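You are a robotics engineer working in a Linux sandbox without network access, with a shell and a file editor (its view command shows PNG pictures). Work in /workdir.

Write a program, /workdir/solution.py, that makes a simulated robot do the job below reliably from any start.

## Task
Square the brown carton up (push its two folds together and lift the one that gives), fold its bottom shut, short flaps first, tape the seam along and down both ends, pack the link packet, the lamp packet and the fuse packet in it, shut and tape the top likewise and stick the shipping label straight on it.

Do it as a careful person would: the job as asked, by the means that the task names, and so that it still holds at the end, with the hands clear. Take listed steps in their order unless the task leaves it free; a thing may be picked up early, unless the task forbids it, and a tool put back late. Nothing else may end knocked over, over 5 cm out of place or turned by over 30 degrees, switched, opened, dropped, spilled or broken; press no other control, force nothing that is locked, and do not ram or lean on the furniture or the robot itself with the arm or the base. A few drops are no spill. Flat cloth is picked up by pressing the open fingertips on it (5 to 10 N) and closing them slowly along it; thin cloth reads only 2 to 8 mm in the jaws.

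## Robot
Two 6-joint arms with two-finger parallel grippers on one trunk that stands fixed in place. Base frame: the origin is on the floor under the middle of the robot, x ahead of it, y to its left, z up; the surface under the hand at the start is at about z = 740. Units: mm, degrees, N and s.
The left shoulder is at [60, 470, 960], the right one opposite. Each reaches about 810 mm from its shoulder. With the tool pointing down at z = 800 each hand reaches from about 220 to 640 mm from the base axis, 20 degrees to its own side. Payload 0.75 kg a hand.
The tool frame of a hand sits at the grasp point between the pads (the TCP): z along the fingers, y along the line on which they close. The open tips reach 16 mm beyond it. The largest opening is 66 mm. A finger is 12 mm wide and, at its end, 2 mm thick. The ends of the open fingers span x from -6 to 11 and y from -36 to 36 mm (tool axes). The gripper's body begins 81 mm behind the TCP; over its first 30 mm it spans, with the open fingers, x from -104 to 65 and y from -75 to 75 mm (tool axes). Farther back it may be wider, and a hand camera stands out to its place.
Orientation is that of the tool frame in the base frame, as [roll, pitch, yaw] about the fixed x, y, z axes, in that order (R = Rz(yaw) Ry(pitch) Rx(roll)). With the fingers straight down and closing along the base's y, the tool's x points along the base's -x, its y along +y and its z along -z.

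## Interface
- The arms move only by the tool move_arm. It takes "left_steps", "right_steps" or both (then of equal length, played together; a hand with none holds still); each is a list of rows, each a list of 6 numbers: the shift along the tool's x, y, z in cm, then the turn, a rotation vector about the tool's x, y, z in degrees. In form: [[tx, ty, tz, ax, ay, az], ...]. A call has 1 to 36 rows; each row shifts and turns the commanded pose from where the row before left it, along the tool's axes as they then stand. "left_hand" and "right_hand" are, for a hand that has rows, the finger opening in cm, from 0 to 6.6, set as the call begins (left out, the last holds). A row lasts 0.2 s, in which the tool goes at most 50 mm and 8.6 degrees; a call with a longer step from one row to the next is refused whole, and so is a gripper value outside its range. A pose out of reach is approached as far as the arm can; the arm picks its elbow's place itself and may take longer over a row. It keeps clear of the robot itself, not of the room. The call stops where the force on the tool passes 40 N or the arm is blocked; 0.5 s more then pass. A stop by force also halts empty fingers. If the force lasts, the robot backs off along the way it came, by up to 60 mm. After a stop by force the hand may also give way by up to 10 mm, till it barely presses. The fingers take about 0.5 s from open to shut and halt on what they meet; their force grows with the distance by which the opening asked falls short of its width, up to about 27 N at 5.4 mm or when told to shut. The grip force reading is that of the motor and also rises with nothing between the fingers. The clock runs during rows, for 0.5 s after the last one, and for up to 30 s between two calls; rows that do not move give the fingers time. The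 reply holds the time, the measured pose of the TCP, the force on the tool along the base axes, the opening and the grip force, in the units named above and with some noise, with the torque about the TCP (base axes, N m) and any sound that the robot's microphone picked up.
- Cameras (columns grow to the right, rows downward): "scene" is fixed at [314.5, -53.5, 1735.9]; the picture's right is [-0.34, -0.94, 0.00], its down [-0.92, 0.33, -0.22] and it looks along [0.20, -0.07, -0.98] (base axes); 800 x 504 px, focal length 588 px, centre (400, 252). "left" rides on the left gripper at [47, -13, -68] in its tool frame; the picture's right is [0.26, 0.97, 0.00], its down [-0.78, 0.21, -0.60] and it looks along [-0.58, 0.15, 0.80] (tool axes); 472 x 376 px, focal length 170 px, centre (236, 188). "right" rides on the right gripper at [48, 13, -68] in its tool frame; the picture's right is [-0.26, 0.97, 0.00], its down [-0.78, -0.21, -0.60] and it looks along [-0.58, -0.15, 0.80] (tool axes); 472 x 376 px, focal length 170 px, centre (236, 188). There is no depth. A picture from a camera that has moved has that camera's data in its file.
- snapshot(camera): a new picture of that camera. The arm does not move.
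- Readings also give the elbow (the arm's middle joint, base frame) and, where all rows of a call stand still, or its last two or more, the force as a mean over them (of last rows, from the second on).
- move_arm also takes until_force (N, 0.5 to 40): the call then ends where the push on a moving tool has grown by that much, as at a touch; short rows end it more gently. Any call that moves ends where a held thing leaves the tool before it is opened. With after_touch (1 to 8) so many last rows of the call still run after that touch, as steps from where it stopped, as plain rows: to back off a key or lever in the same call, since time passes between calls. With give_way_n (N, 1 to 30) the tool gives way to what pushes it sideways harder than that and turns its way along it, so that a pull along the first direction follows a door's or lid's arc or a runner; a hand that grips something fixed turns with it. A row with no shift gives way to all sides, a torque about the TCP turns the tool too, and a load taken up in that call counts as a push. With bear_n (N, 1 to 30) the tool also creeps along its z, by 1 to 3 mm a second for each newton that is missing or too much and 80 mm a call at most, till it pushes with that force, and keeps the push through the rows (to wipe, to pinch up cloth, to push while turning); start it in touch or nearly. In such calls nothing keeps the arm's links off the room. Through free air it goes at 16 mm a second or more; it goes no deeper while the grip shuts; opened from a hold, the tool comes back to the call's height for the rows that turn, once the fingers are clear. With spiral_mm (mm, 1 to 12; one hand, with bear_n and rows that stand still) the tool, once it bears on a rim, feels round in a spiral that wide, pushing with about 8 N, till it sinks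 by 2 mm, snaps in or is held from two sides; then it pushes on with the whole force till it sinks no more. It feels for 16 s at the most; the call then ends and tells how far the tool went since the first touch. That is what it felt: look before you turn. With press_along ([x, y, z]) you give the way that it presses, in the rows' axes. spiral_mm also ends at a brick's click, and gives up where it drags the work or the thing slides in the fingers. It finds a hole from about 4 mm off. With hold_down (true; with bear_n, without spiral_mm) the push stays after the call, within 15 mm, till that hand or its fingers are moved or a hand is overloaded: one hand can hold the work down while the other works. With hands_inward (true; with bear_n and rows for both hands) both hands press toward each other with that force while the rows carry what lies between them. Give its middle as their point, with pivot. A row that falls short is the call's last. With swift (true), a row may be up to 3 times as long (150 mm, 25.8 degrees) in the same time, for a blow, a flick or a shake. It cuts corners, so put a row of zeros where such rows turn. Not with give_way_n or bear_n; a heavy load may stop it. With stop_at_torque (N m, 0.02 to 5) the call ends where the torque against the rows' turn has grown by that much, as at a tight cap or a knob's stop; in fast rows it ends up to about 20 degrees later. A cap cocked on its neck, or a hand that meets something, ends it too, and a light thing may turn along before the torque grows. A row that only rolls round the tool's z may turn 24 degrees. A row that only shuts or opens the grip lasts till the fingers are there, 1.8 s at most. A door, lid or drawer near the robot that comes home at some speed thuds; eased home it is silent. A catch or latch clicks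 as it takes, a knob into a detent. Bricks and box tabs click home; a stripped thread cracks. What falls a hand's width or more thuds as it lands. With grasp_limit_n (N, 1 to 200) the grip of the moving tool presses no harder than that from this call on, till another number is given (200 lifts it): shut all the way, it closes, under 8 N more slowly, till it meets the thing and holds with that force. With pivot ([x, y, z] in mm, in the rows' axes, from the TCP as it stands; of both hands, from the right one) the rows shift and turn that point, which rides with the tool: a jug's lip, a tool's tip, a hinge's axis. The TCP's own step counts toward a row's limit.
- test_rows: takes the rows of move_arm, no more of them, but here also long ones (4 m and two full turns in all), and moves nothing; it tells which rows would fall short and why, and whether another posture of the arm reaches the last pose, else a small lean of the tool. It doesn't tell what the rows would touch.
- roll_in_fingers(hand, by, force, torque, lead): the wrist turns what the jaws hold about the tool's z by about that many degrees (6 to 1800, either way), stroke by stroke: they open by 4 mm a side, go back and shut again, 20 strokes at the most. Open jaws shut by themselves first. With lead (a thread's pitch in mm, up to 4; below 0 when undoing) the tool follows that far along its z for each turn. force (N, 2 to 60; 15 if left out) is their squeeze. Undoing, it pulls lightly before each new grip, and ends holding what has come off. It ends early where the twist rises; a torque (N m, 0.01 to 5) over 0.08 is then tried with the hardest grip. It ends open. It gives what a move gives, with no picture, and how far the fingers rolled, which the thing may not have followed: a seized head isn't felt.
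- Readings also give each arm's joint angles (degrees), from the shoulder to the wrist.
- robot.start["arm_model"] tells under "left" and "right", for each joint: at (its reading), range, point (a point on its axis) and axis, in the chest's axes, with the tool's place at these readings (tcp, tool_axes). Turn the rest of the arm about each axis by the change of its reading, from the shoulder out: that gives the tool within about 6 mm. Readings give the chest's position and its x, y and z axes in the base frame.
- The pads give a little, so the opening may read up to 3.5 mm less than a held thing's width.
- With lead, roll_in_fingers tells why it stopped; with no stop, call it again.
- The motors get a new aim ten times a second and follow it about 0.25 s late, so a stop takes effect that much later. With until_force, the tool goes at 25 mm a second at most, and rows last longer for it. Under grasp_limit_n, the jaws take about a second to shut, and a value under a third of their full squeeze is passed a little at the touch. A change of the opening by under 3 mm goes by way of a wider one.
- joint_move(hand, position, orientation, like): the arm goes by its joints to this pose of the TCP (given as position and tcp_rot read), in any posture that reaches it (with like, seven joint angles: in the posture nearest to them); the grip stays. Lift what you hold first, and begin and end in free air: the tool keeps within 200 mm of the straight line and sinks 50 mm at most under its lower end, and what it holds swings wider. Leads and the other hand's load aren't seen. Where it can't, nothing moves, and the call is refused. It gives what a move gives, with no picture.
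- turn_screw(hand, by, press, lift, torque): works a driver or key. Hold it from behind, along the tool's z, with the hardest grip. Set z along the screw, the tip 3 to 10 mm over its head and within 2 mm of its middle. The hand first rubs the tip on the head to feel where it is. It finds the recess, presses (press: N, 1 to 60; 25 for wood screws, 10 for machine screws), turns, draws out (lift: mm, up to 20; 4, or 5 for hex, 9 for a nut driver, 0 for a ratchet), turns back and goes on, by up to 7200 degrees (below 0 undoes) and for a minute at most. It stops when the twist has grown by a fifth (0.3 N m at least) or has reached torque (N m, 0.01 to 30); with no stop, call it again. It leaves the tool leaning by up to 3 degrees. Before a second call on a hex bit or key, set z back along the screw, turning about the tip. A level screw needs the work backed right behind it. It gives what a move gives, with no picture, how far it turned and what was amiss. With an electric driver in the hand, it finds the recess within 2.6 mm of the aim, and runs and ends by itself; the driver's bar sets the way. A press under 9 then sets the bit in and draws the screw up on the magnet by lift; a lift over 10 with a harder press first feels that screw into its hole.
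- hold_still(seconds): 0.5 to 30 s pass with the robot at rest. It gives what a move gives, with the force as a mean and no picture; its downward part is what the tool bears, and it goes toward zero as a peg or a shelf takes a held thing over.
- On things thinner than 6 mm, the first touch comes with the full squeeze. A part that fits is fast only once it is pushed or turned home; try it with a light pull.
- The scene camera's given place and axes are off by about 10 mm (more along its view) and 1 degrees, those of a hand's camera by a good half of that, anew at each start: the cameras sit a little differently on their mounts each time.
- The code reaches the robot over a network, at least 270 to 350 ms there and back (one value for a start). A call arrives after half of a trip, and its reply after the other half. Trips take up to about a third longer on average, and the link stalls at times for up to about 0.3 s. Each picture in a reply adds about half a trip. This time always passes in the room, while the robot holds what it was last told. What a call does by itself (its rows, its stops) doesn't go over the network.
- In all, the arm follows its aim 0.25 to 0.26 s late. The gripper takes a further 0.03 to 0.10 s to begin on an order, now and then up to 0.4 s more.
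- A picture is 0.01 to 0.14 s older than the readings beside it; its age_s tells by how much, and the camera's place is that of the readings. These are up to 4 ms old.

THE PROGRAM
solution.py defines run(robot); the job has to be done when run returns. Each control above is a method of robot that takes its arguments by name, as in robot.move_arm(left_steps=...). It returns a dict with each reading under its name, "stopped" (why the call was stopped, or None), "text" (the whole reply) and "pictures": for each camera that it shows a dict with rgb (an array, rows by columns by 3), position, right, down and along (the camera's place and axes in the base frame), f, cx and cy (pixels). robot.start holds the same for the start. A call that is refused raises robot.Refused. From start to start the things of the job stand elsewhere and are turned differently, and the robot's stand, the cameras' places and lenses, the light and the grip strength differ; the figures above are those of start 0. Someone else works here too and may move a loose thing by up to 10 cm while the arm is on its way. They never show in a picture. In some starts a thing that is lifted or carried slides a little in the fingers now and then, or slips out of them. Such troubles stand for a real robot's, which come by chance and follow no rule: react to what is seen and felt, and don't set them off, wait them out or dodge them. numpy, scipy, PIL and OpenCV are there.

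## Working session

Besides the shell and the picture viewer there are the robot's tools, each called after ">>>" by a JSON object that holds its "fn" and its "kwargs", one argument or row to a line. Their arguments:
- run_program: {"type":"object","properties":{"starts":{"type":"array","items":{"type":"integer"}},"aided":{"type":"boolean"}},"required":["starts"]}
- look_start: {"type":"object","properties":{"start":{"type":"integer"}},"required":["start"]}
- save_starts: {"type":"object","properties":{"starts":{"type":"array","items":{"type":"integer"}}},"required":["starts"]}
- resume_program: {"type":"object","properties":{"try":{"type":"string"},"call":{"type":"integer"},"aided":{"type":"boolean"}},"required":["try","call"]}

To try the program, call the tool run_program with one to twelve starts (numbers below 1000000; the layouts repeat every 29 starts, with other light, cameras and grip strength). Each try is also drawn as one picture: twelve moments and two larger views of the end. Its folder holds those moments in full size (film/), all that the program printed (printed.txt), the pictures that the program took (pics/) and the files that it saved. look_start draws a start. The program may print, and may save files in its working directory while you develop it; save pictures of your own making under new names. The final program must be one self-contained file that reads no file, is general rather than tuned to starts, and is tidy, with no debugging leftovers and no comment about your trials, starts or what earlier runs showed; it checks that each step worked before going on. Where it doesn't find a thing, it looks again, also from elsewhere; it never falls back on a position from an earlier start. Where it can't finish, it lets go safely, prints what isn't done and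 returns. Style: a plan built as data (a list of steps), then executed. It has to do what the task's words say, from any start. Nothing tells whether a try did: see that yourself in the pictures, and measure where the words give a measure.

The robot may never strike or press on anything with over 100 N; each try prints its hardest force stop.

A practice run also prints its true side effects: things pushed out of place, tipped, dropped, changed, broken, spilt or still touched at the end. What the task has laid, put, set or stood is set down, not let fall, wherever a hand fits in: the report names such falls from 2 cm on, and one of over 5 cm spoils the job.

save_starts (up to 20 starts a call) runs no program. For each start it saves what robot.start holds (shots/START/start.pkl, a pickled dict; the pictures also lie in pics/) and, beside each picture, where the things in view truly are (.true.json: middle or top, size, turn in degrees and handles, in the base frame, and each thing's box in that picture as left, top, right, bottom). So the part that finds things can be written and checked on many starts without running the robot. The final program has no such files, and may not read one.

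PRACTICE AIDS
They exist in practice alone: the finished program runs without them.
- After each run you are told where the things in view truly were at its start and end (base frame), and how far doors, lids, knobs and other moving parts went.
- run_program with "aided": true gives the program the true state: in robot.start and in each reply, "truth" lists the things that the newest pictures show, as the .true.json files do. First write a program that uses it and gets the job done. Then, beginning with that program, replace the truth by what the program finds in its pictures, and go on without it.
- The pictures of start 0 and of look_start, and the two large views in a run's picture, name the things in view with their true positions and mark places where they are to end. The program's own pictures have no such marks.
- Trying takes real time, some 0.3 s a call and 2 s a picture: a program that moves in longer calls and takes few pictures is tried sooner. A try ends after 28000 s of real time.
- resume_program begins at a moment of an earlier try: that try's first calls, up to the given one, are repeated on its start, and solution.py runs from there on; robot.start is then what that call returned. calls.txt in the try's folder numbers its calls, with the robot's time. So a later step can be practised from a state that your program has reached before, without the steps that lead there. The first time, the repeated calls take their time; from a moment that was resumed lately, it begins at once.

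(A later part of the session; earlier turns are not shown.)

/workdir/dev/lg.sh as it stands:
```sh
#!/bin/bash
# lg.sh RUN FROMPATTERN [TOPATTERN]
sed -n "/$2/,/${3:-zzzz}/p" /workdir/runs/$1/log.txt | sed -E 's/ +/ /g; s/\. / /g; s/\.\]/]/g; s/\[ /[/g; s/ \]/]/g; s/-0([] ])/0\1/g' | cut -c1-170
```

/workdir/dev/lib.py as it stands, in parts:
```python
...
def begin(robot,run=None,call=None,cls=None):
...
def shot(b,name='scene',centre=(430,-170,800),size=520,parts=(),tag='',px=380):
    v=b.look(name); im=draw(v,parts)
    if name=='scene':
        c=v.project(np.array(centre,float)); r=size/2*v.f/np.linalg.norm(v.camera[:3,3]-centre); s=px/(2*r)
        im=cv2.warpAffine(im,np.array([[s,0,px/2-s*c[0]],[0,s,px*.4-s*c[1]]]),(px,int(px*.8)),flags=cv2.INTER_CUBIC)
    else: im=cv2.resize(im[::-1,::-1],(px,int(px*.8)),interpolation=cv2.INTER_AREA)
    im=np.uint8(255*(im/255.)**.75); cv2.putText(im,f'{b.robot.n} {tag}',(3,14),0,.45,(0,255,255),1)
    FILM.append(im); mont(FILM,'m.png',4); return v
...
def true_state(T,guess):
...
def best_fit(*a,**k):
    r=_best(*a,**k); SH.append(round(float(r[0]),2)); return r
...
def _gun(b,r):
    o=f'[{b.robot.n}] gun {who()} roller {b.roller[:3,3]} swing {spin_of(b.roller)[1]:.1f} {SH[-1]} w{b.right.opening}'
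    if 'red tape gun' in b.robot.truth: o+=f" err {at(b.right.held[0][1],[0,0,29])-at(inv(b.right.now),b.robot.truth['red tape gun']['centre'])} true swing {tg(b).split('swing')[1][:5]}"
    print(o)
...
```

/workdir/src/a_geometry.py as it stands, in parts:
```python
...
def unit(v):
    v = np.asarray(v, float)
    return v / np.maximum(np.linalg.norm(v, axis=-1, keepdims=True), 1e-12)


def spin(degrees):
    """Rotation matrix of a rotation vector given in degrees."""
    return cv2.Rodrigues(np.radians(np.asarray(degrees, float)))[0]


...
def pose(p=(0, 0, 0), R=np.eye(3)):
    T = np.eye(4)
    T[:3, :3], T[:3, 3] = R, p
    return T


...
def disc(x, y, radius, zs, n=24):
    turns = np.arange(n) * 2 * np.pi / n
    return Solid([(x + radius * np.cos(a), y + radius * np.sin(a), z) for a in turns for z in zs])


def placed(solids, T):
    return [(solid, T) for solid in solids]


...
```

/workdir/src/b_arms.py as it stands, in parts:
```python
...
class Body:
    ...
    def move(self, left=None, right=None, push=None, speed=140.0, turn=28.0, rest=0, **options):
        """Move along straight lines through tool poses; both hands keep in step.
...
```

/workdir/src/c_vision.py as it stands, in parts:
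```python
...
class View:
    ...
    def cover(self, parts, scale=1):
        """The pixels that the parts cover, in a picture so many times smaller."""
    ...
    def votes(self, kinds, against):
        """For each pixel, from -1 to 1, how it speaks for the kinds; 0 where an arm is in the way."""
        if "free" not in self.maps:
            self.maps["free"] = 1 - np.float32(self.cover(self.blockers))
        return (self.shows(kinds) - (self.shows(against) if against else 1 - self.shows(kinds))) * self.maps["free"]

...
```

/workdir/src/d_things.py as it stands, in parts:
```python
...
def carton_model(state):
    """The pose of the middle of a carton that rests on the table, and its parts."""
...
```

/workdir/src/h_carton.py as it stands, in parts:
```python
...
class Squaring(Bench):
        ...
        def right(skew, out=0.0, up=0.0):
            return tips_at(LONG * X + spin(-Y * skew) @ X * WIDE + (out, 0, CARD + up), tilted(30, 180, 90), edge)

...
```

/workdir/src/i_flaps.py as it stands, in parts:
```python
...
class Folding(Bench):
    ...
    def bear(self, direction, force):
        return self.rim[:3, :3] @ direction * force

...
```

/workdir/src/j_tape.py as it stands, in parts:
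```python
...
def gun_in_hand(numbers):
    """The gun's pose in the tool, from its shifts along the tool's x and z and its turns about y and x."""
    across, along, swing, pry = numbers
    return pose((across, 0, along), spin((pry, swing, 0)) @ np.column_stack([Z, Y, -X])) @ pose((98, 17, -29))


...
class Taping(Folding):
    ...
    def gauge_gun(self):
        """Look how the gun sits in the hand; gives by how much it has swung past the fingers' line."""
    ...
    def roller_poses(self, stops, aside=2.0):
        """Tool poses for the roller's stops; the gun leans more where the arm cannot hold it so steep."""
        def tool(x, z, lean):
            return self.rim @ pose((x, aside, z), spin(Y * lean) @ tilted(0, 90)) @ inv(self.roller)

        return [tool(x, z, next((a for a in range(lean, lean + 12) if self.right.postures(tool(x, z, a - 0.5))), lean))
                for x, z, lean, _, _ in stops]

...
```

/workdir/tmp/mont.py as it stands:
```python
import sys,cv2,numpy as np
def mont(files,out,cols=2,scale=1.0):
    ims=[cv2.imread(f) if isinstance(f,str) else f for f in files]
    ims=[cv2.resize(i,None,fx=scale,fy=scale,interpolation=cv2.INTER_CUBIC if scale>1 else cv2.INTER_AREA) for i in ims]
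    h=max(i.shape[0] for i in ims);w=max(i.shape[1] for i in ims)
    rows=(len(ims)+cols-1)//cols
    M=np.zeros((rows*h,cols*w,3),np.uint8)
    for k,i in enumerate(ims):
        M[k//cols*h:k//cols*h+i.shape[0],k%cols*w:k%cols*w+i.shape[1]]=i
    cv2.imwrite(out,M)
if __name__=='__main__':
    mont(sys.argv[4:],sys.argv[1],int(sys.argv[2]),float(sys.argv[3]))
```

View /workdir/tmp/m.png

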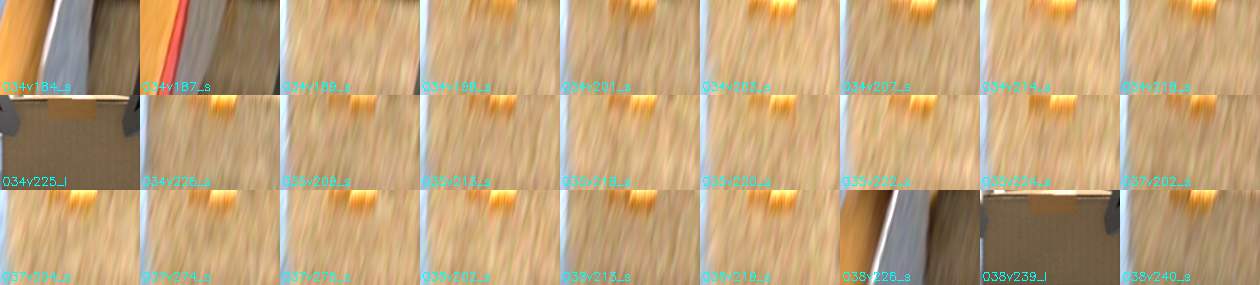

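```bash
cd /workdir; python - <<'E'
import sys; sys.path.insert(0,'dev'); from ed import sub
sub('d','disc(38, 6, 54, (5, 53)), disc(143, -51, 11, (5, 53), 12)','disc(35, 5, 57, (6, 54)), disc(143, -51, 11, (6, 54), 12)')
sub('j','''    return pose((across, 0, along), spin((pry, swing, 0)) @ np.column_stack([Z, Y, -X])) @ pose((98, 17, -29))''','''    return pose(PIVOT + (across, 0, along), spin((pry, swing, 0)) @ np.column_stack([Z, Y, -X])) @ pose(-GUN_GRIP)''')
sub('j','''        share, numbers = best_fit([view], lambda p: placed(GUN[:2], self.right.now @ gun_in_hand(p)),
                                  [(2, 0, swing, 0) for swing in (0, -14, -28, 14)], (4, 8, 6, 2), "red tape",
                                  None, (18, 12, 8, 5, 4))
''','''        view.blockers = []

        def parts(numbers):
            return placed(GUN, self.right.now @ gun_in_hand(numbers))

        def merit(found):
            handle, roll, _, plate = (view.cover([part]) > 0 for part in parts(found[1]))
            return found[0] + view.votes("tape", None)[roll & ~plate & ~handle].sum() / 6000

        share, numbers = max((fit([view], lambda p: parts(p)[:2], (1, 5, swing, 0), (3, 3, 5, 1.5), "red tape", None,
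                                  (14, 10, 7, 5, 4)) for swing in range(-37, 20, 7)), key=merit)
''')
sub('j','gun_in_hand((2, 0, 0, 0))','gun_in_hand((1, 5, 0, 0))')
E
cat >> dev/lib.py <<'E'
def gun_true(b,snap='scene'):
    """true roller place in the true rim frame, real lean and side swing"""
    b.robot.snapshot(camera=snap); T=b.robot.truth; t=T.get('red tape gun')
    if not t: return 'no gun'
    s=true_state(T,b.carton); I=inv(pose(carton_model(s)[0][:3,3]+(48+true_state.extra[0])*Z,spin(Z*s[2])))
    c=at(I,t['centre']); d=c-at(I,t['handles'][0]); v=(I@b.right.now)[:3,1]; w=unit(np.cross(d,v)); u=spin(-w*10.4)@unit(d); v=np.cross(w,u)
    return f"roller {(c+143.5*u-52*v).round()} lean {np.degrees(np.arctan2(-u[0],-u[2])):.0f} side {np.degrees(np.arcsin(u[1])):.0f} nom {at(inv(b.rim)@b.right.now,b.roller[:3,3]).round()} w{b.right.opening} F{b.right.force.round()} c{s[:3].round()}".replace('. ',' ').replace('.]',']')
E
cat > solution.py <<'E'
import sys; sys.path.insert(0,'/workdir/dev')
from lib import *
def run(robot):
    b=begin(robot,'047_start9',194); b.gauge_gun(); print(gun_true(b))
    def go(x,y,z,l,f,speed=35):
        p=b.bear(X,f); b.move(right=b.roller_poses([(x,z,l,0,0)],y),push={'right':p,'left':HOLD-p*.5},speed=speed,rest=1)
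    def lat(): return at(inv(b.rim)@b.right.now,b.roller[:3,3])[1]
    y=0
    for z in (-50,-35,-20,-8):
        go(-126,0,z,4,0); b.sounds=[]; y=0
        for f in (3,6,9,12):
            go(-114,y,z,4,f)
            if abs(lat())>3: y-=lat(); go(-114,y,z,4,f)
            print(z,f,round(y),gun_true(b))
            if b.sounds: break
        if b.sounds: break
    for zz in range(z+12,8,12):
        y-=.7*lat(); go(-114,y,zz,4,f); print(zz,f,round(y),gun_true(b))
    b.roll(UP_THE_FIRST_END[5:]); print(gun_true(b))
    b.roll([(-75,15,23,90,13)]); print(gun_true(b)); shot(b,'scene',b.rim[:3,3],300)
E
```

```text
(no output)
```

>>> {"fn": "resume_program", "kwargs": {
  "try": "047_start9",
  "call": 194,
  "aided": true
}}

```text
start 9: the program ran to its end; ended at 427 s after 53 calls; force stops 0; side effects: ks carton back bottom is still touched; ks gun is still touched; ks carton front bottom is still touched; picture: runs/048_start9/film.png
truly, at the start (base frame, mm): brown carton middle [415.0, -190.0, 742.0], turned -20.0 degrees; link packet middle [493.0, 200.0, 757.0], turned 118.0 degrees; brown carton inside top [400.0, -230.0, 813.0], turned -20.0 degrees; lamp packet middle [379.0, 19.0, 759.0], turned 14.0 degrees; fuse packet middle [360.0, 242.0, 755.0], turned 156.0 degrees; shipping label middle [550.0, 69.0, 815.0], turned -117.0 degrees; brown carton left wall middle [386.0, -180.0, 748.0], turned to 2.0 degrees (shut 90.0, open 0.0); brown carton left bottom flap middle [359.0, -255.0, 748.0], turned to 0.0 degrees (shut 90.0, open 0.0); brown carton front bottom flap middle [386.0, -269.0, 742.0], turned to 0.0 degrees (shut 90.0, open 0.0); brown carton left top flap middle [414.0, -105.0, 748.0], turned to 0.0 degrees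 (shut 90.0, open 0.0); brown carton front top flap middle [444.0, -112.0, 742.0], turned to 0.0 degrees (shut 90.0, open 0.0); brown carton back wall middle [546.0, -239.0, 751.0], turned to 178.0 degrees (shut 90.0, open 0.0); brown carton back bottom flap middle [517.0, -318.0, 751.0], turned to 0.0 degrees (shut 90.0, open 0.0); brown carton back top flap middle [575.0, -160.0, 751.0], turned to 0.0 degrees (shut 90.0, open 0.0); label feeder middle [579.0, 54.0, 777.0], turned -117.0 degrees; red tape gun middle [502.0, -490.0, 769.0], turned 5.0 degrees
truly, at the end (base frame, mm): brown carton middle [290.0, -178.0, 859.0], turned -91.0 degrees; link packet middle [493.0, 200.0, 757.0], turned 118.0 degrees; brown carton inside top [362.0, -179.0, 901.0], turned -91.0 degrees; lamp packet middle [265.0, 276.0, 759.0], turned 0.0 degrees; fuse packet middle [360.0, 242.0, 755.0], turned 156.0 degrees; shipping label middle [550.0, 69.0, 815.0], turned -117.0 degrees; brown carton left bottom flap middle [362.0, -116.0, 903.0], turned to 90.0 degrees (shut 90.0, open 0.0); brown carton front bottom flap middle [326.0, -179.0, 907.0], turned to 90.3 degrees (shut 90.0, open 0.0); brown carton back bottom flap middle [398.0, -186.0, 908.0], turned to 89.2 degrees (shut 90.0, open 0.0); brown carton left wall middle [365.0, -81.0, 859.0], turned to 87.6 degrees (shut 90.0, open 0.0); brown carton back wall middle [434.0, -187.0, 859.0], turned to 92.4 degrees (shut 90.0, open 0.0); brown carton right bottom flap middle [362.0, -249.0, 903.0], turned to 90.0 degrees (shut 90.0, open 0.0); red tape gun middle [364.0, -99.0, 1066.0], turned 86.0 degrees; brown carton right wall middle [360.0, -284.0, 859.0], turned to 87.6 degrees (shut 90.0, open 0.0); brown carton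 left top flap middle [365.0, -81.0, 779.0], turned to 0.3 degrees (shut 90.0, open 0.0); brown carton front top flap middle [289.0, -178.0, 775.0], turned to -2.9 degrees (shut 90.0, open 0.0)
truly, parts that move: brown carton left wall turns from 90 (shut) to 0 (open) degrees: 2 at the start, 2 to 135.1 on the way, 87.6 at the end; brown carton left bottom flap turns from 90 (shut) to 0 (open) degrees: 0 at the start, 0 to 112.4 on the way, 90 at the end; brown carton front bottom flap turns from 90 (shut) to 0 (open) degrees: 0 at the start, 0 to 90.3 on the way, 90.3 at the end; brown carton left top flap turns from 90 (shut) to 0 (open) degrees: 0 at the start, 0 to 0.4 on the way, 0.3 at the end; brown carton front top flap turns from 90 (shut) to 0 (open) degrees: 0 at the start, -3.1 to 0.7 on the way, -2.9 at the end; brown carton back wall turns from 90 (shut) to 0 (open) degrees: 178 at the start, 45 to 178 on the way, 92.4 at the end; brown carton back bottom flap turns from 90 (shut) to 0 (open) degrees: 0 at the start, 0 to 90.3 on the way, 89.2 at the end; brown carton back top flap turns from 90 (shut) to 0 (open) degrees: 0 at the start, -1.3 to 2.5 on the way, 2.2 at the end
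```

```bash
cd /workdir; dev/lg.sh 048_start9 .
```

```text
hook gauge_gun IndexError('list index out of range')
roller [-124 -9 -50] lean 8 side -2 nom [-124 -7 -53] w21.8 F[-6 -7 -7] c[359 -182 -92]
-50 3 0 roller [-116 -2 -55] lean 6 side -1 nom [-111 0 -57] w21.8 F[11 16 4] c[359 -182 -92]
-50 6 0 roller [-115 1 -55] lean 7 side 0 nom [-105 0 -57] w21.8 F[2 7 -6] c[359 -182 -92]
-50 9 -5 roller [-114 7 -50] lean 7 side 0 nom [-96 6 -52] w22.2 F[-7 -7 -10] c[359 -182 -92]
-50 12 -11 roller [-114 2 -59] lean 9 side 0 nom [-89 3 -59] w22.6 F[10 17 4] c[360 -182 -92]
-35 3 0 roller [-114 1 -34] lean 7 side 0 nom [-110 3 -34] w21.8 F[-3 -3 -7] c[361 -182 -92]
-35 6 0 roller [-113 -1 -37] lean 7 side -1 nom [-106 3 -38] w21.8 F[4 8 1] c[361 -182 -92]
-35 9 -6 roller [-116 5 -43] lean 10 side 0 nom [-94 5 -43] w22.3 F[11 15 3] c[361 -182 -91]
-35 12 -11 roller [-114 1 -38] lean 10 side 0 nom [-88 3 -37] w22.6 F[-8 -7 -12] c[362 -182 -91]
-20 3 0 roller [-115 -3 -22] lean 9 side -1 nom [-110 1 -21] w21.8 F[-3 0 -9] c[362 -182 -91]
-20 6 0 roller [-113 0 -23] lean 9 side 0 nom [-107 3 -22] w21.8 F[4 8 -1] c[362 -182 -91]
-20 9 -7 roller [-113 3 -24] lean 11 side 0 nom [-96 3 -22] w22.1 F[-8 -6 -12] c[362 -182 -91]
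-20 12 -11 roller [-114 2 -31] lean 11 side 0 nom [-88 3 -29] w22.5 F[10 16 4] c[362 -182 -91]
-8 3 0 roller [-113 -1 -18] lean 11 side -1 nom [-110 1 -15] w21.8 F[4 6 -5] c[362 -182 -91]
-8 6 0 roller [-116 0 -18] lean 12 side 0 nom [-105 2 -16] w21.8 F[-2 2 -9] c[362 -182 -91]
-8 9 -5 roller [-115 6 -14] lean 13 side 1 nom [-97 6 -11] w22.1 F[-8 -6 -13] c[362 -182 -91]
-8 12 -11 roller [-115 2 -21] lean 13 side 0 nom [-89 3 -18] w22.3 F[7 11 -1] c[362 -182 -91]
4 12 -14 roller [-115 -2 -7] lean 14 side 0 nom [-88 1 -4] w22.5 F[7 11 2] c[362 -182 -91]
 [243] heard: rip
roller [-110 2 4] lean 26 side 1 nom [-89 -4 3] w22.2 F[10 10 4] c[362 -182 -91]
 [245] heard: rip
roller [-105 4 9] lean 28 side 2 nom [-77 -6 5] w22.6 F[8 9 4] c[362 -182 -91]
```

```bash
cd /workdir; sed -i 's/ {SH\[-1\]} w{b.right.opening}/ w{b.right.opening}/' dev/lib.py; cat > solution.py <<'E'
import sys; sys.path.insert(0,'/workdir/dev')
from lib import *
def run(robot):
    b=begin(robot,'047_start9',194); b.gauge_gun()
    def go(*s,speed=45,y=0):
        p=[b.bear(spin(Y*w)@X,f) for *_,w,f in s]; b.move(right=b.roller_poses(s,y),push={'right':p},speed=speed,rest=1)
    go(*OVER_THE_TOP[::-1],speed=100,y=20); go((70,35,100,90,0),speed=100); b.sounds=[]
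    for l in range(100,55,-5):
        go((70,14,l,90,9)); print('top',l,gun_true(b))
        if b.sounds: break
    go((80,14,l,90,9));go((80,40,l,90,0),(200,110,60,90,0),speed=100); shot(b,'scene',b.rim[:3,3],300)
    go((135,-50,60,180,0),speed=100); b.sounds=[]
    for l in range(60,100,5):
        go((110,-50,l,180,9)); print('wall',l,gun_true(b))
        if b.sounds: break
    go((140,-50,l,180,0),(220,40,60,90,0),speed=100); shot(b,'right')
E
```

```text
(no output)
```

>>> {"fn": "resume_program", "kwargs": {
  "try": "047_start9",
  "call": 194,
  "aided": true
}}

```text
start 9: the program crashed; ended at 383 s after 6 calls; force stops 0; side effects: ks gun is still touched; ks carton front bottom is still touched; picture: runs/049_start9/film.png
truly, at the start (base frame, mm): brown carton middle [415.0, -190.0, 742.0], turned -20.0 degrees; link packet middle [493.0, 200.0, 757.0], turned 118.0 degrees; brown carton inside top [400.0, -230.0, 813.0], turned -20.0 degrees; lamp packet middle [379.0, 19.0, 759.0], turned 14.0 degrees; fuse packet middle [360.0, 242.0, 755.0], turned 156.0 degrees; shipping label middle [550.0, 69.0, 815.0], turned -117.0 degrees; brown carton left wall middle [386.0, -180.0, 748.0], turned to 2.0 degrees (shut 90.0, open 0.0); brown carton left bottom flap middle [359.0, -255.0, 748.0], turned to 0.0 degrees (shut 90.0, open 0.0); brown carton front bottom flap middle [386.0, -269.0, 742.0], turned to 0.0 degrees (shut 90.0, open 0.0); brown carton left top flap middle [414.0, -105.0, 748.0], turned to 0.0 degrees (shut 90.0, open 0.0); brown carton front top flap middle [444.0, -112.0, 742.0], turned to 0.0 degrees (shut 90.0, open 0.0); brown carton back wall middle [546.0, -239.0, 751.0], turned to 178.0 degrees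 (shut 90.0, open 0.0); brown carton back bottom flap middle [517.0, -318.0, 751.0], turned to 0.0 degrees (shut 90.0, open 0.0); brown carton back top flap middle [575.0, -160.0, 751.0], turned to 0.0 degrees (shut 90.0, open 0.0); label feeder middle [579.0, 54.0, 777.0], turned -117.0 degrees; red tape gun middle [502.0, -490.0, 769.0], turned 5.0 degrees
truly, at the end (base frame, mm): brown carton middle [287.0, -179.0, 859.0], turned -92.0 degrees; link packet middle [493.0, 200.0, 757.0], turned 118.0 degrees; brown carton inside top [359.0, -181.0, 901.0], turned -92.0 degrees; lamp packet middle [265.0, 276.0, 759.0], turned 0.0 degrees; fuse packet middle [360.0, 242.0, 755.0], turned 156.0 degrees; shipping label middle [550.0, 69.0, 815.0], turned -117.0 degrees; brown carton left bottom flap middle [361.0, -116.0, 903.0], turned to 90.0 degrees (shut 90.0, open 0.0); brown carton front bottom flap middle [323.0, -180.0, 907.0], turned to 90.3 degrees (shut 90.0, open 0.0); brown carton back bottom flap middle [395.0, -185.0, 907.0], turned to 90.3 degrees (shut 90.0, open 0.0); brown carton left wall middle [363.0, -81.0, 859.0], turned to 89.0 degrees (shut 90.0, open 0.0); brown carton right bottom flap middle [357.0, -248.0, 903.0], turned to 90.0 degrees (shut 90.0, open 0.0); brown carton back wall middle [431.0, -186.0, 859.0], turned to 91.0 degrees (shut 90.0, open 0.0); red tape gun middle [355.0, -415.0, 943.0], turned 88.0 degrees; brown carton right wall middle [356.0, -284.0, 859.0], turned to 89.0 degrees (shut 90.0, open 0.0); brown carton left top flap middle [363.0, -81.0, 779.0], turned to 0.3 degrees (shut 90.0, open 0.0); brown carton front top flap middle [286.0, -179.0, 775.0], turned to -1.9 degrees (shut 90.0, open 0.0)
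truly, parts that move: brown carton left wall turns from 90 (shut) to 0 (open) degrees: 2 at the start, 2 to 89.1 on the way, 89 at the end; brown carton left bottom flap turns from 90 (shut) to 0 (open) degrees: 0 at the start, 0 to 90 on the way, 90 at the end; brown carton front bottom flap turns from 90 (shut) to 0 (open) degrees: 0 at the start, 0 to 90.3 on the way, 90.3 at the end; brown carton left top flap turns from 90 (shut) to 0 (open) degrees: 0 at the start, 0 to 0.3 on the way, 0.3 at the end; brown carton front top flap turns from 90 (shut) to 0 (open) degrees: 0 at the start, -1.9 to 0 on the way, -1.9 at the end; brown carton back wall turns from 90 (shut) to 0 (open) degrees: 178 at the start, 90.9 to 178 on the way, 91 at the end; brown carton back bottom flap turns from 90 (shut) to 0 (open) degrees: 0 at the start, 0 to 90.3 on the way, 90.3 at the end; brown carton back top flap turns from 90 (shut) to 0 (open) degrees: 0 at the start, 0 to 0 on the way, 0 at the end
Traceback (most recent call last):
  File "solution.py", line 11, in run
    go((80,14,l,90,9));go((80,40,l,90,0),(200,110,60,90,0),speed=100); shot(b,'scene',b.rim[:3,3],300)
                       ~~^^^^^^^^^^^^^^^^^^^^^^^^^^^^^^^^^^^^^^^^^^^^
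  File "solution.py", line 6, in go
    p=[b.bear(spin(Y*w)@X,f) for *_,w,f in s]; b.move(right=b.roller_poses(s,y),push={'right':p},speed=speed,rest=1)
                                               ~~~~~~^^^^^^^^^^^^^^^^^^^^^^^^^^^^^^^^^^^^^^^^^^^^^^^^^^^^^^^^^^^^^^^
  File "/workdir/src/b_arms.py", line 338, in move
    q = self.arms[name].onward(track[name][-1][0], blend(start, end, share))
  File "/workdir/src/b_arms.py", line 164, in onward
    then = self.solve(tool, q)
  File "/workdir/src/b_arms.py", line 159, in solve
    raise Trouble(f"the {self.name} hand cannot reach {tool[:3, 3].round()}")
lib.Trouble: the right hand cannot reach [ 348. -574. 1155.]
```

```bash
cd /workdir; dev/lg.sh 049_start9 .; head -22 runs/039_start35/log.txt | cut -c1-100; python -c "
import cv2,numpy as np
a=cv2.imread('runs/049_start9/m.png')[:,:760];b=cv2.imread('runs/048_start9/m.png')[:,:380]; cv2.imwrite('tmp/m.png',np.hstack([a,b]))"
```

```text
[195] gun _gun:190 roller [13.7 -36.8 245.9] swing 2.8 w21.8 err [0.8 -2.6 2.3] true swing 2.6 
 [198] heard: rip
top 100 roller [73 5 13] lean 101 side 0 nom [70 3 7] w21.8 F[-3 3 3] c[359 -182 -92]
resumed /034_start35/ck_s14.pkl 0.0
  [201] heard: rip, rip, rip, rip, rip
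(90, 15, 48, 90, 13) [102.  -1.   6.] [-0.  1.  2.] 21.9
(122, -2, 80, 180, 0) [127.   3.  -7.] [-0. -1. -2.] 21.6
(115, -2, 80, 180, 3) [116.  -1.  -5.] [ 6. -6. -7.] 21.6
(115, -2, 80, 180, 6) [116.  -1.  -5.] [ 4. -7. -7.] 21.6
  [205] heard: rip
(115, -2, 80, 180, 9) [115.  -2.  -4.] [ 3. -8. -7.] 21.6
  [206] heard: rip
(115, -14, 80, 180, 10) [112.  -2. -15.] [ 0. -6. -1.] 21.9
  [207] heard: rip
(115, -26, 80, 180, 10) [112.  -3. -27.] [ 0. -5. -0.] 21.9
(115, -38, 80, 180, 10) [111.  -3. -39.] [ 0. -6. -0.] 21.9
(115, -50, 80, 180, 10) [111.  -3. -52.] [ 0. -6. -1.] 22.2
(115.0, -50, 55, 180, 4) [110.  -1. -48.] [ 1. -0. -9.] 22.2
(115.0, -50, 45, 180, 4) [108.  -1. -46.] [ 0. -0. -8.] 22.2
(118.5, -50, 38, 180, 4) [110.  -1. -44.] [ 1. -1. -8.] 22.2
(121.5, -50, 32, 180, 4) [112.  -1. -45.] [ 1. -0. -8.] 22.2
(124.5, -50, 26, 180, 4) [112.   3. -41.] [-7. -1. -8.] 22.2
(160, -50, 45, 180, 0) [166.   5. -51.] [ 0.  1. -2.] 22.2
gun tilt 89 in tool: c [  0.3  12.  100.9] h [2.7 3.  6.7] swing -1.5 pry 5.5 low 823.0
CK taped call 220 t 360.4[ WARN:0@0.008] global loadsave.cpp:275 findDecoder imread_('runs/049_start9/m.png'): can't open/read file: check file path/integrity
Traceback (most recent call last):
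  File "<string>", line 3, in <module>
    a=cv2.imread('runs/049_start9/m.png')[:,:760];b=cv2.imread('runs/048_start9/m.png')[:,:380]; cv2.imwrite('tmp/m.png',np.hstack([a,b]))
      ~~~~~~~~~~~~~~~~~~~~~~~~~~~~~~~~~~~^^^^^^^^
TypeError: 'NoneType' object is not subscriptable
```

View /workdir/tmp/m.png

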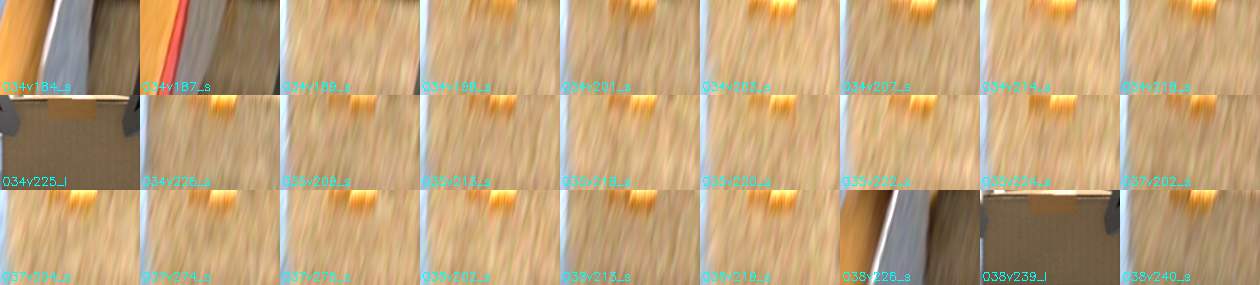

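```bash
cd /workdir; wc -l src/*.py dev/*.py; cat src/j_tape.py
```

```text
   151 src/a_geometry.py
   407 src/b_arms.py
   222 src/c_vision.py
   105 src/d_things.py
    70 src/e_calibrate.py
   141 src/f_bench.py
   161 src/g_packets.py
   223 src/h_carton.py
   152 src/i_flaps.py
   151 src/j_tape.py
   103 src/k_label.py
    66 src/z_job.py
    75 dev/base.py
    60 dev/dry.py
    40 dev/dry_more.py
     3 dev/ed.py
    53 dev/exp.py
    27 dev/flaps028.py
    17 dev/geo.py
   202 dev/lib.py
     5 dev/savelayout.py
    33 dev/tape031.py
    23 dev/tape034.py
    27 dev/tape039.py
    18 dev/walls.py
  2535 total
# ---------------------------------------------------------------- taping

PIVOT, GUN_GRIP, GUN_HEAD = np.array([3.0, 0, 11]), np.array([-85.0, -17, 28]), 153 * X
# The roller's way in the rim's frame: x, z, the gun's lean, the way it pushes (0 is along x, 90 down) and how hard.
OVER_THE_TOP = ((90, 85, 45, 0, 0), (-40, 70, 40, 0, 0), (-136, 40, 28, 0, 0), (-136, 0, 18, 0, 0))
UP_THE_FIRST_END = ((-128, -52, 9, 0, 0), (-115, -52, 9, 0, 11), (-115, -40, 10, 0, 11), (-115, -20, 13, 0, 11),
                    (-115, 6, 18, 0, 9), (-111, 14, 21, 45, 8), (-100, 17, 23, 90, 10), (-89, 15, 23, 90, 13))
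ALONG_THE_SEAM = ((-50, 15, 34, 90, 13), (92, 15, 48, 90, 13), (94, 17, 50, 90, 0), (122, 15, 72, 90, 0),
                  (122, -2, 80, 180, 0))
DOWN_THE_LAST_END = ((115, -2, 80, 180, 4), (115, -2, 80, 180, 10), (115, -8, 80, 180, 10), (115, -52, 80, 180, 10))
OFF_THE_BLADE = ((116, -52, 60, 180, 3), (160, -45, 45, 180, 0), (205, 50, 35, 180, 0))


def gun_in_hand(numbers):
    """The gun's pose in the tool, from its shifts along the tool's x and z and its turns about y and x."""
    across, along, swing, pry = numbers
    return pose(PIVOT + (across, 0, along), spin((pry, swing, 0)) @ np.column_stack([Z, Y, -X])) @ pose(-GUN_GRIP)


def raising(place, angle, tilt, up=0.0):
    """The tool on the gun's handle while that is raised by angle about the head; it swivels between the pads."""
    return on_table(*place, up) @ tips_at(at(about(GUN_HEAD, Y * angle), GUN_GRIP), tilted(tilt, 0), PIVOT)


def tape_seen(views, points, aside):
    """For each point, whether some picture shows it more orange than the card to both sides of it."""
    seen = np.zeros(len(points), bool)
    for view in views:
        pixels = view.project(np.stack([points, points + aside, points - aside]))
        tone = sample(view.tone, pixels)
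        orange = tone[..., 0] - tone[..., 1]
        card = np.clip(np.median(orange[1:]), 0.8, 1.05)
        seen |= view.holds(pixels[0]) & (orange[0] > card + 0.15)
    return seen


class Taping(Folding):
    """Taping the upper end with the gun in the right hand, while the left one holds the carton."""

    def gauge_gun(self):
        """Look how the gun sits in the hand; gives by how much it has swung past the fingers' line."""
        view = self.look("right")
        view.blockers = []

        def parts(numbers):
            return placed(GUN, self.right.now @ gun_in_hand(numbers))

        def merit(found):
            handle, roll, _, plate = (view.cover([part]) > 0 for part in parts(found[1]))
            return found[0] + view.votes("tape", None)[roll & ~plate & ~handle].sum() / 6000

        share, numbers = max((fit([view], lambda p: parts(p)[:2], (1, 5, swing, 0), (3, 3, 5, 1.5), "red tape", None,
                                  (14, 10, 7, 5, 4)) for swing in range(-37, 20, 7)), key=merit)
        if share < 0.2 or abs(self.right.opening - 22) > 4:
            raise Trouble("the gun does not sit right in the hand")
        self.right.held = placed(GUN, gun_in_hand(numbers))
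        self.roller = pose(at(gun_in_hand(numbers), (143, -51, 29)), spin(Y * numbers[2]))
        return numbers[2]

    def take_gun(self):
        """Raise the gun by its handle, and tilt the hand till its weight has swung it in line with the fingers."""
        def way():
            return [raising(self.places["gun"], *stop) for stop in (
                (0, 0, 75), (0, 0), (12, 0), (25, 0), (40, 5), (55, 14), (55, 20, 50))]

        self.reach(right=shifted(way()[0], 50 * Z), right_hand=6.6)
        self.find("gun", hands=("right",))
        self.reach(right=way())
        self.move(right=way()[1], right_hand=5, speed=80)
        self.settle("right")
        self.grip(6, 200, right=0)
        if abs(self.right.opening - 22) > 3:
            raise Trouble("the gun's handle is not in the fingers")
        lift, self.taken["right"] = way()[2:], ("gun", self.places.pop("gun"))
        self.right.held = placed(GUN, gun_in_hand((1, 5, 0, 0)))
        self.move(right=lift, speed=90)
        tilt = 22
        for _ in range(4):
            self.move(right=tips_at((535, lift[-1][1, 3], TABLE + 300), tilted(tilt, 0)), rest=2)
            swing = self.gauge_gun()
            if swing > -5:
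                return
            tilt = min(62, tilt - swing)

    def put_gun_back(self):
        place, tilt = self.taken["right"][1], 26 + spin_of(self.roller)[1]
        self.right.spot = TIP
        way = [raising(place, *stop) for stop in ((64, tilt, 45), (64, tilt, -2), (56, 12, -2), (45, 0, -2),
                                                  (35, 0, -2), (25, 0, -2), (15, 0, -2), (7, 0, -2), (0, 0, -2))]
        self.reach(right=way)
        self.move(right=way, speed=80, rest=1)
        self.let_go("right", 50)
        self.places["gun"] = place
        self.move(right=raising(place, 0, 0, 125), right_hand=6.6)
        self.find("gun", hands=("right",))

    def roller_poses(self, stops, aside=2.0):
        """Tool poses for the roller's stops; the gun leans more where the arm cannot hold it so steep."""
        def tool(x, z, lean):
            return self.rim @ pose((x, aside, z), spin(Y * lean) @ tilted(0, 90)) @ inv(self.roller)

        return [tool(x, z, next((a for a in range(lean, lean + 12) if self.right.postures(tool(x, z, a - 0.5))), lean))
                for x, z, lean, _, _ in stops]

    def roll(self, stops, speed=35.0):
        """Take the roller through its stops; the left hand bears against it."""
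        pushes = np.array([self.bear(spin(Y * way) @ X, force) for *_, way, force in stops])
        self.move(right=self.roller_poses(stops), speed=speed, rest=1,
                  push={"right": pushes, "left": HOLD - pushes * (0.5, 0.5, 0)})

    def lay_tape(self):
        """Up the left end, along the seam and down the right end; the left hand makes way once the roller is on top."""
        self.reach(right=self.roller_poses(OVER_THE_TOP, 20)
                   + self.roller_poses(UP_THE_FIRST_END + ALONG_THE_SEAM + DOWN_THE_LAST_END))
        self.gauge_gun()
        self.move(right=self.roller_poses(OVER_THE_TOP, 20) + self.roller_poses(UP_THE_FIRST_END[:1]), speed=110)
        self.gauge_gun()
        self.right.spot = self.roller[:3, 3]
        self.roll(UP_THE_FIRST_END[:1])
        self.settle("right")
        self.sounds = []
        self.roll(UP_THE_FIRST_END[1:2])
        self.roll(UP_THE_FIRST_END[2:], 25)
        self.move(push={"left": 0 * Z}, rest=1)
        self.move(left=[self.holding(90, 82, 16), self.holding(90, 20, 14)], speed=70)
        self.settle("left")
        self.move(left=self.holding(90, 20), push={"left": [-4 * Z, HOLD]}, speed=30)
        self.roll(ALONG_THE_SEAM)
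        self.roll(DOWN_THE_LAST_END, 22)
        self.roll(OFF_THE_BLADE, 90)
        self.withdraw("left")
        if "rip" not in self.sounds:
            raise Trouble("no tape has come off the gun")

    def check_tape(self):
        self.reach(**{name: self.rim @ tips_at((side * 190, 0, 10), tilted(48, 90 + 90 * side))
                      for name, side in SIDE.items()}, left_hand=6.6, right_hand=6.6)
        self.locate(*HANDS, flaps=12)
        views = self.views(*HANDS)
        stretches = {"along the seam": np.linspace((-94, 0, CARD), (94, 0, CARD), 24),
                     **{f"down the {name} end": np.linspace((side * 103.5, 0, -6), (side * 103.5, 0, -36), 8)
                        for name, side in SIDE.items()}}
        for where, points in stretches.items():
            if tape_seen(views, at(self.rim, points), 46 * self.rim[:3, 1]).mean() < 0.87:
                self.park()
                views += self.views()
                if tape_seen(views, at(self.rim, points), 46 * self.rim[:3, 1]).mean() < 0.87:
                    raise Trouble(f"tape is missing {where}")
        self.carton[FLAPS[self.upper_end]] = 90
```

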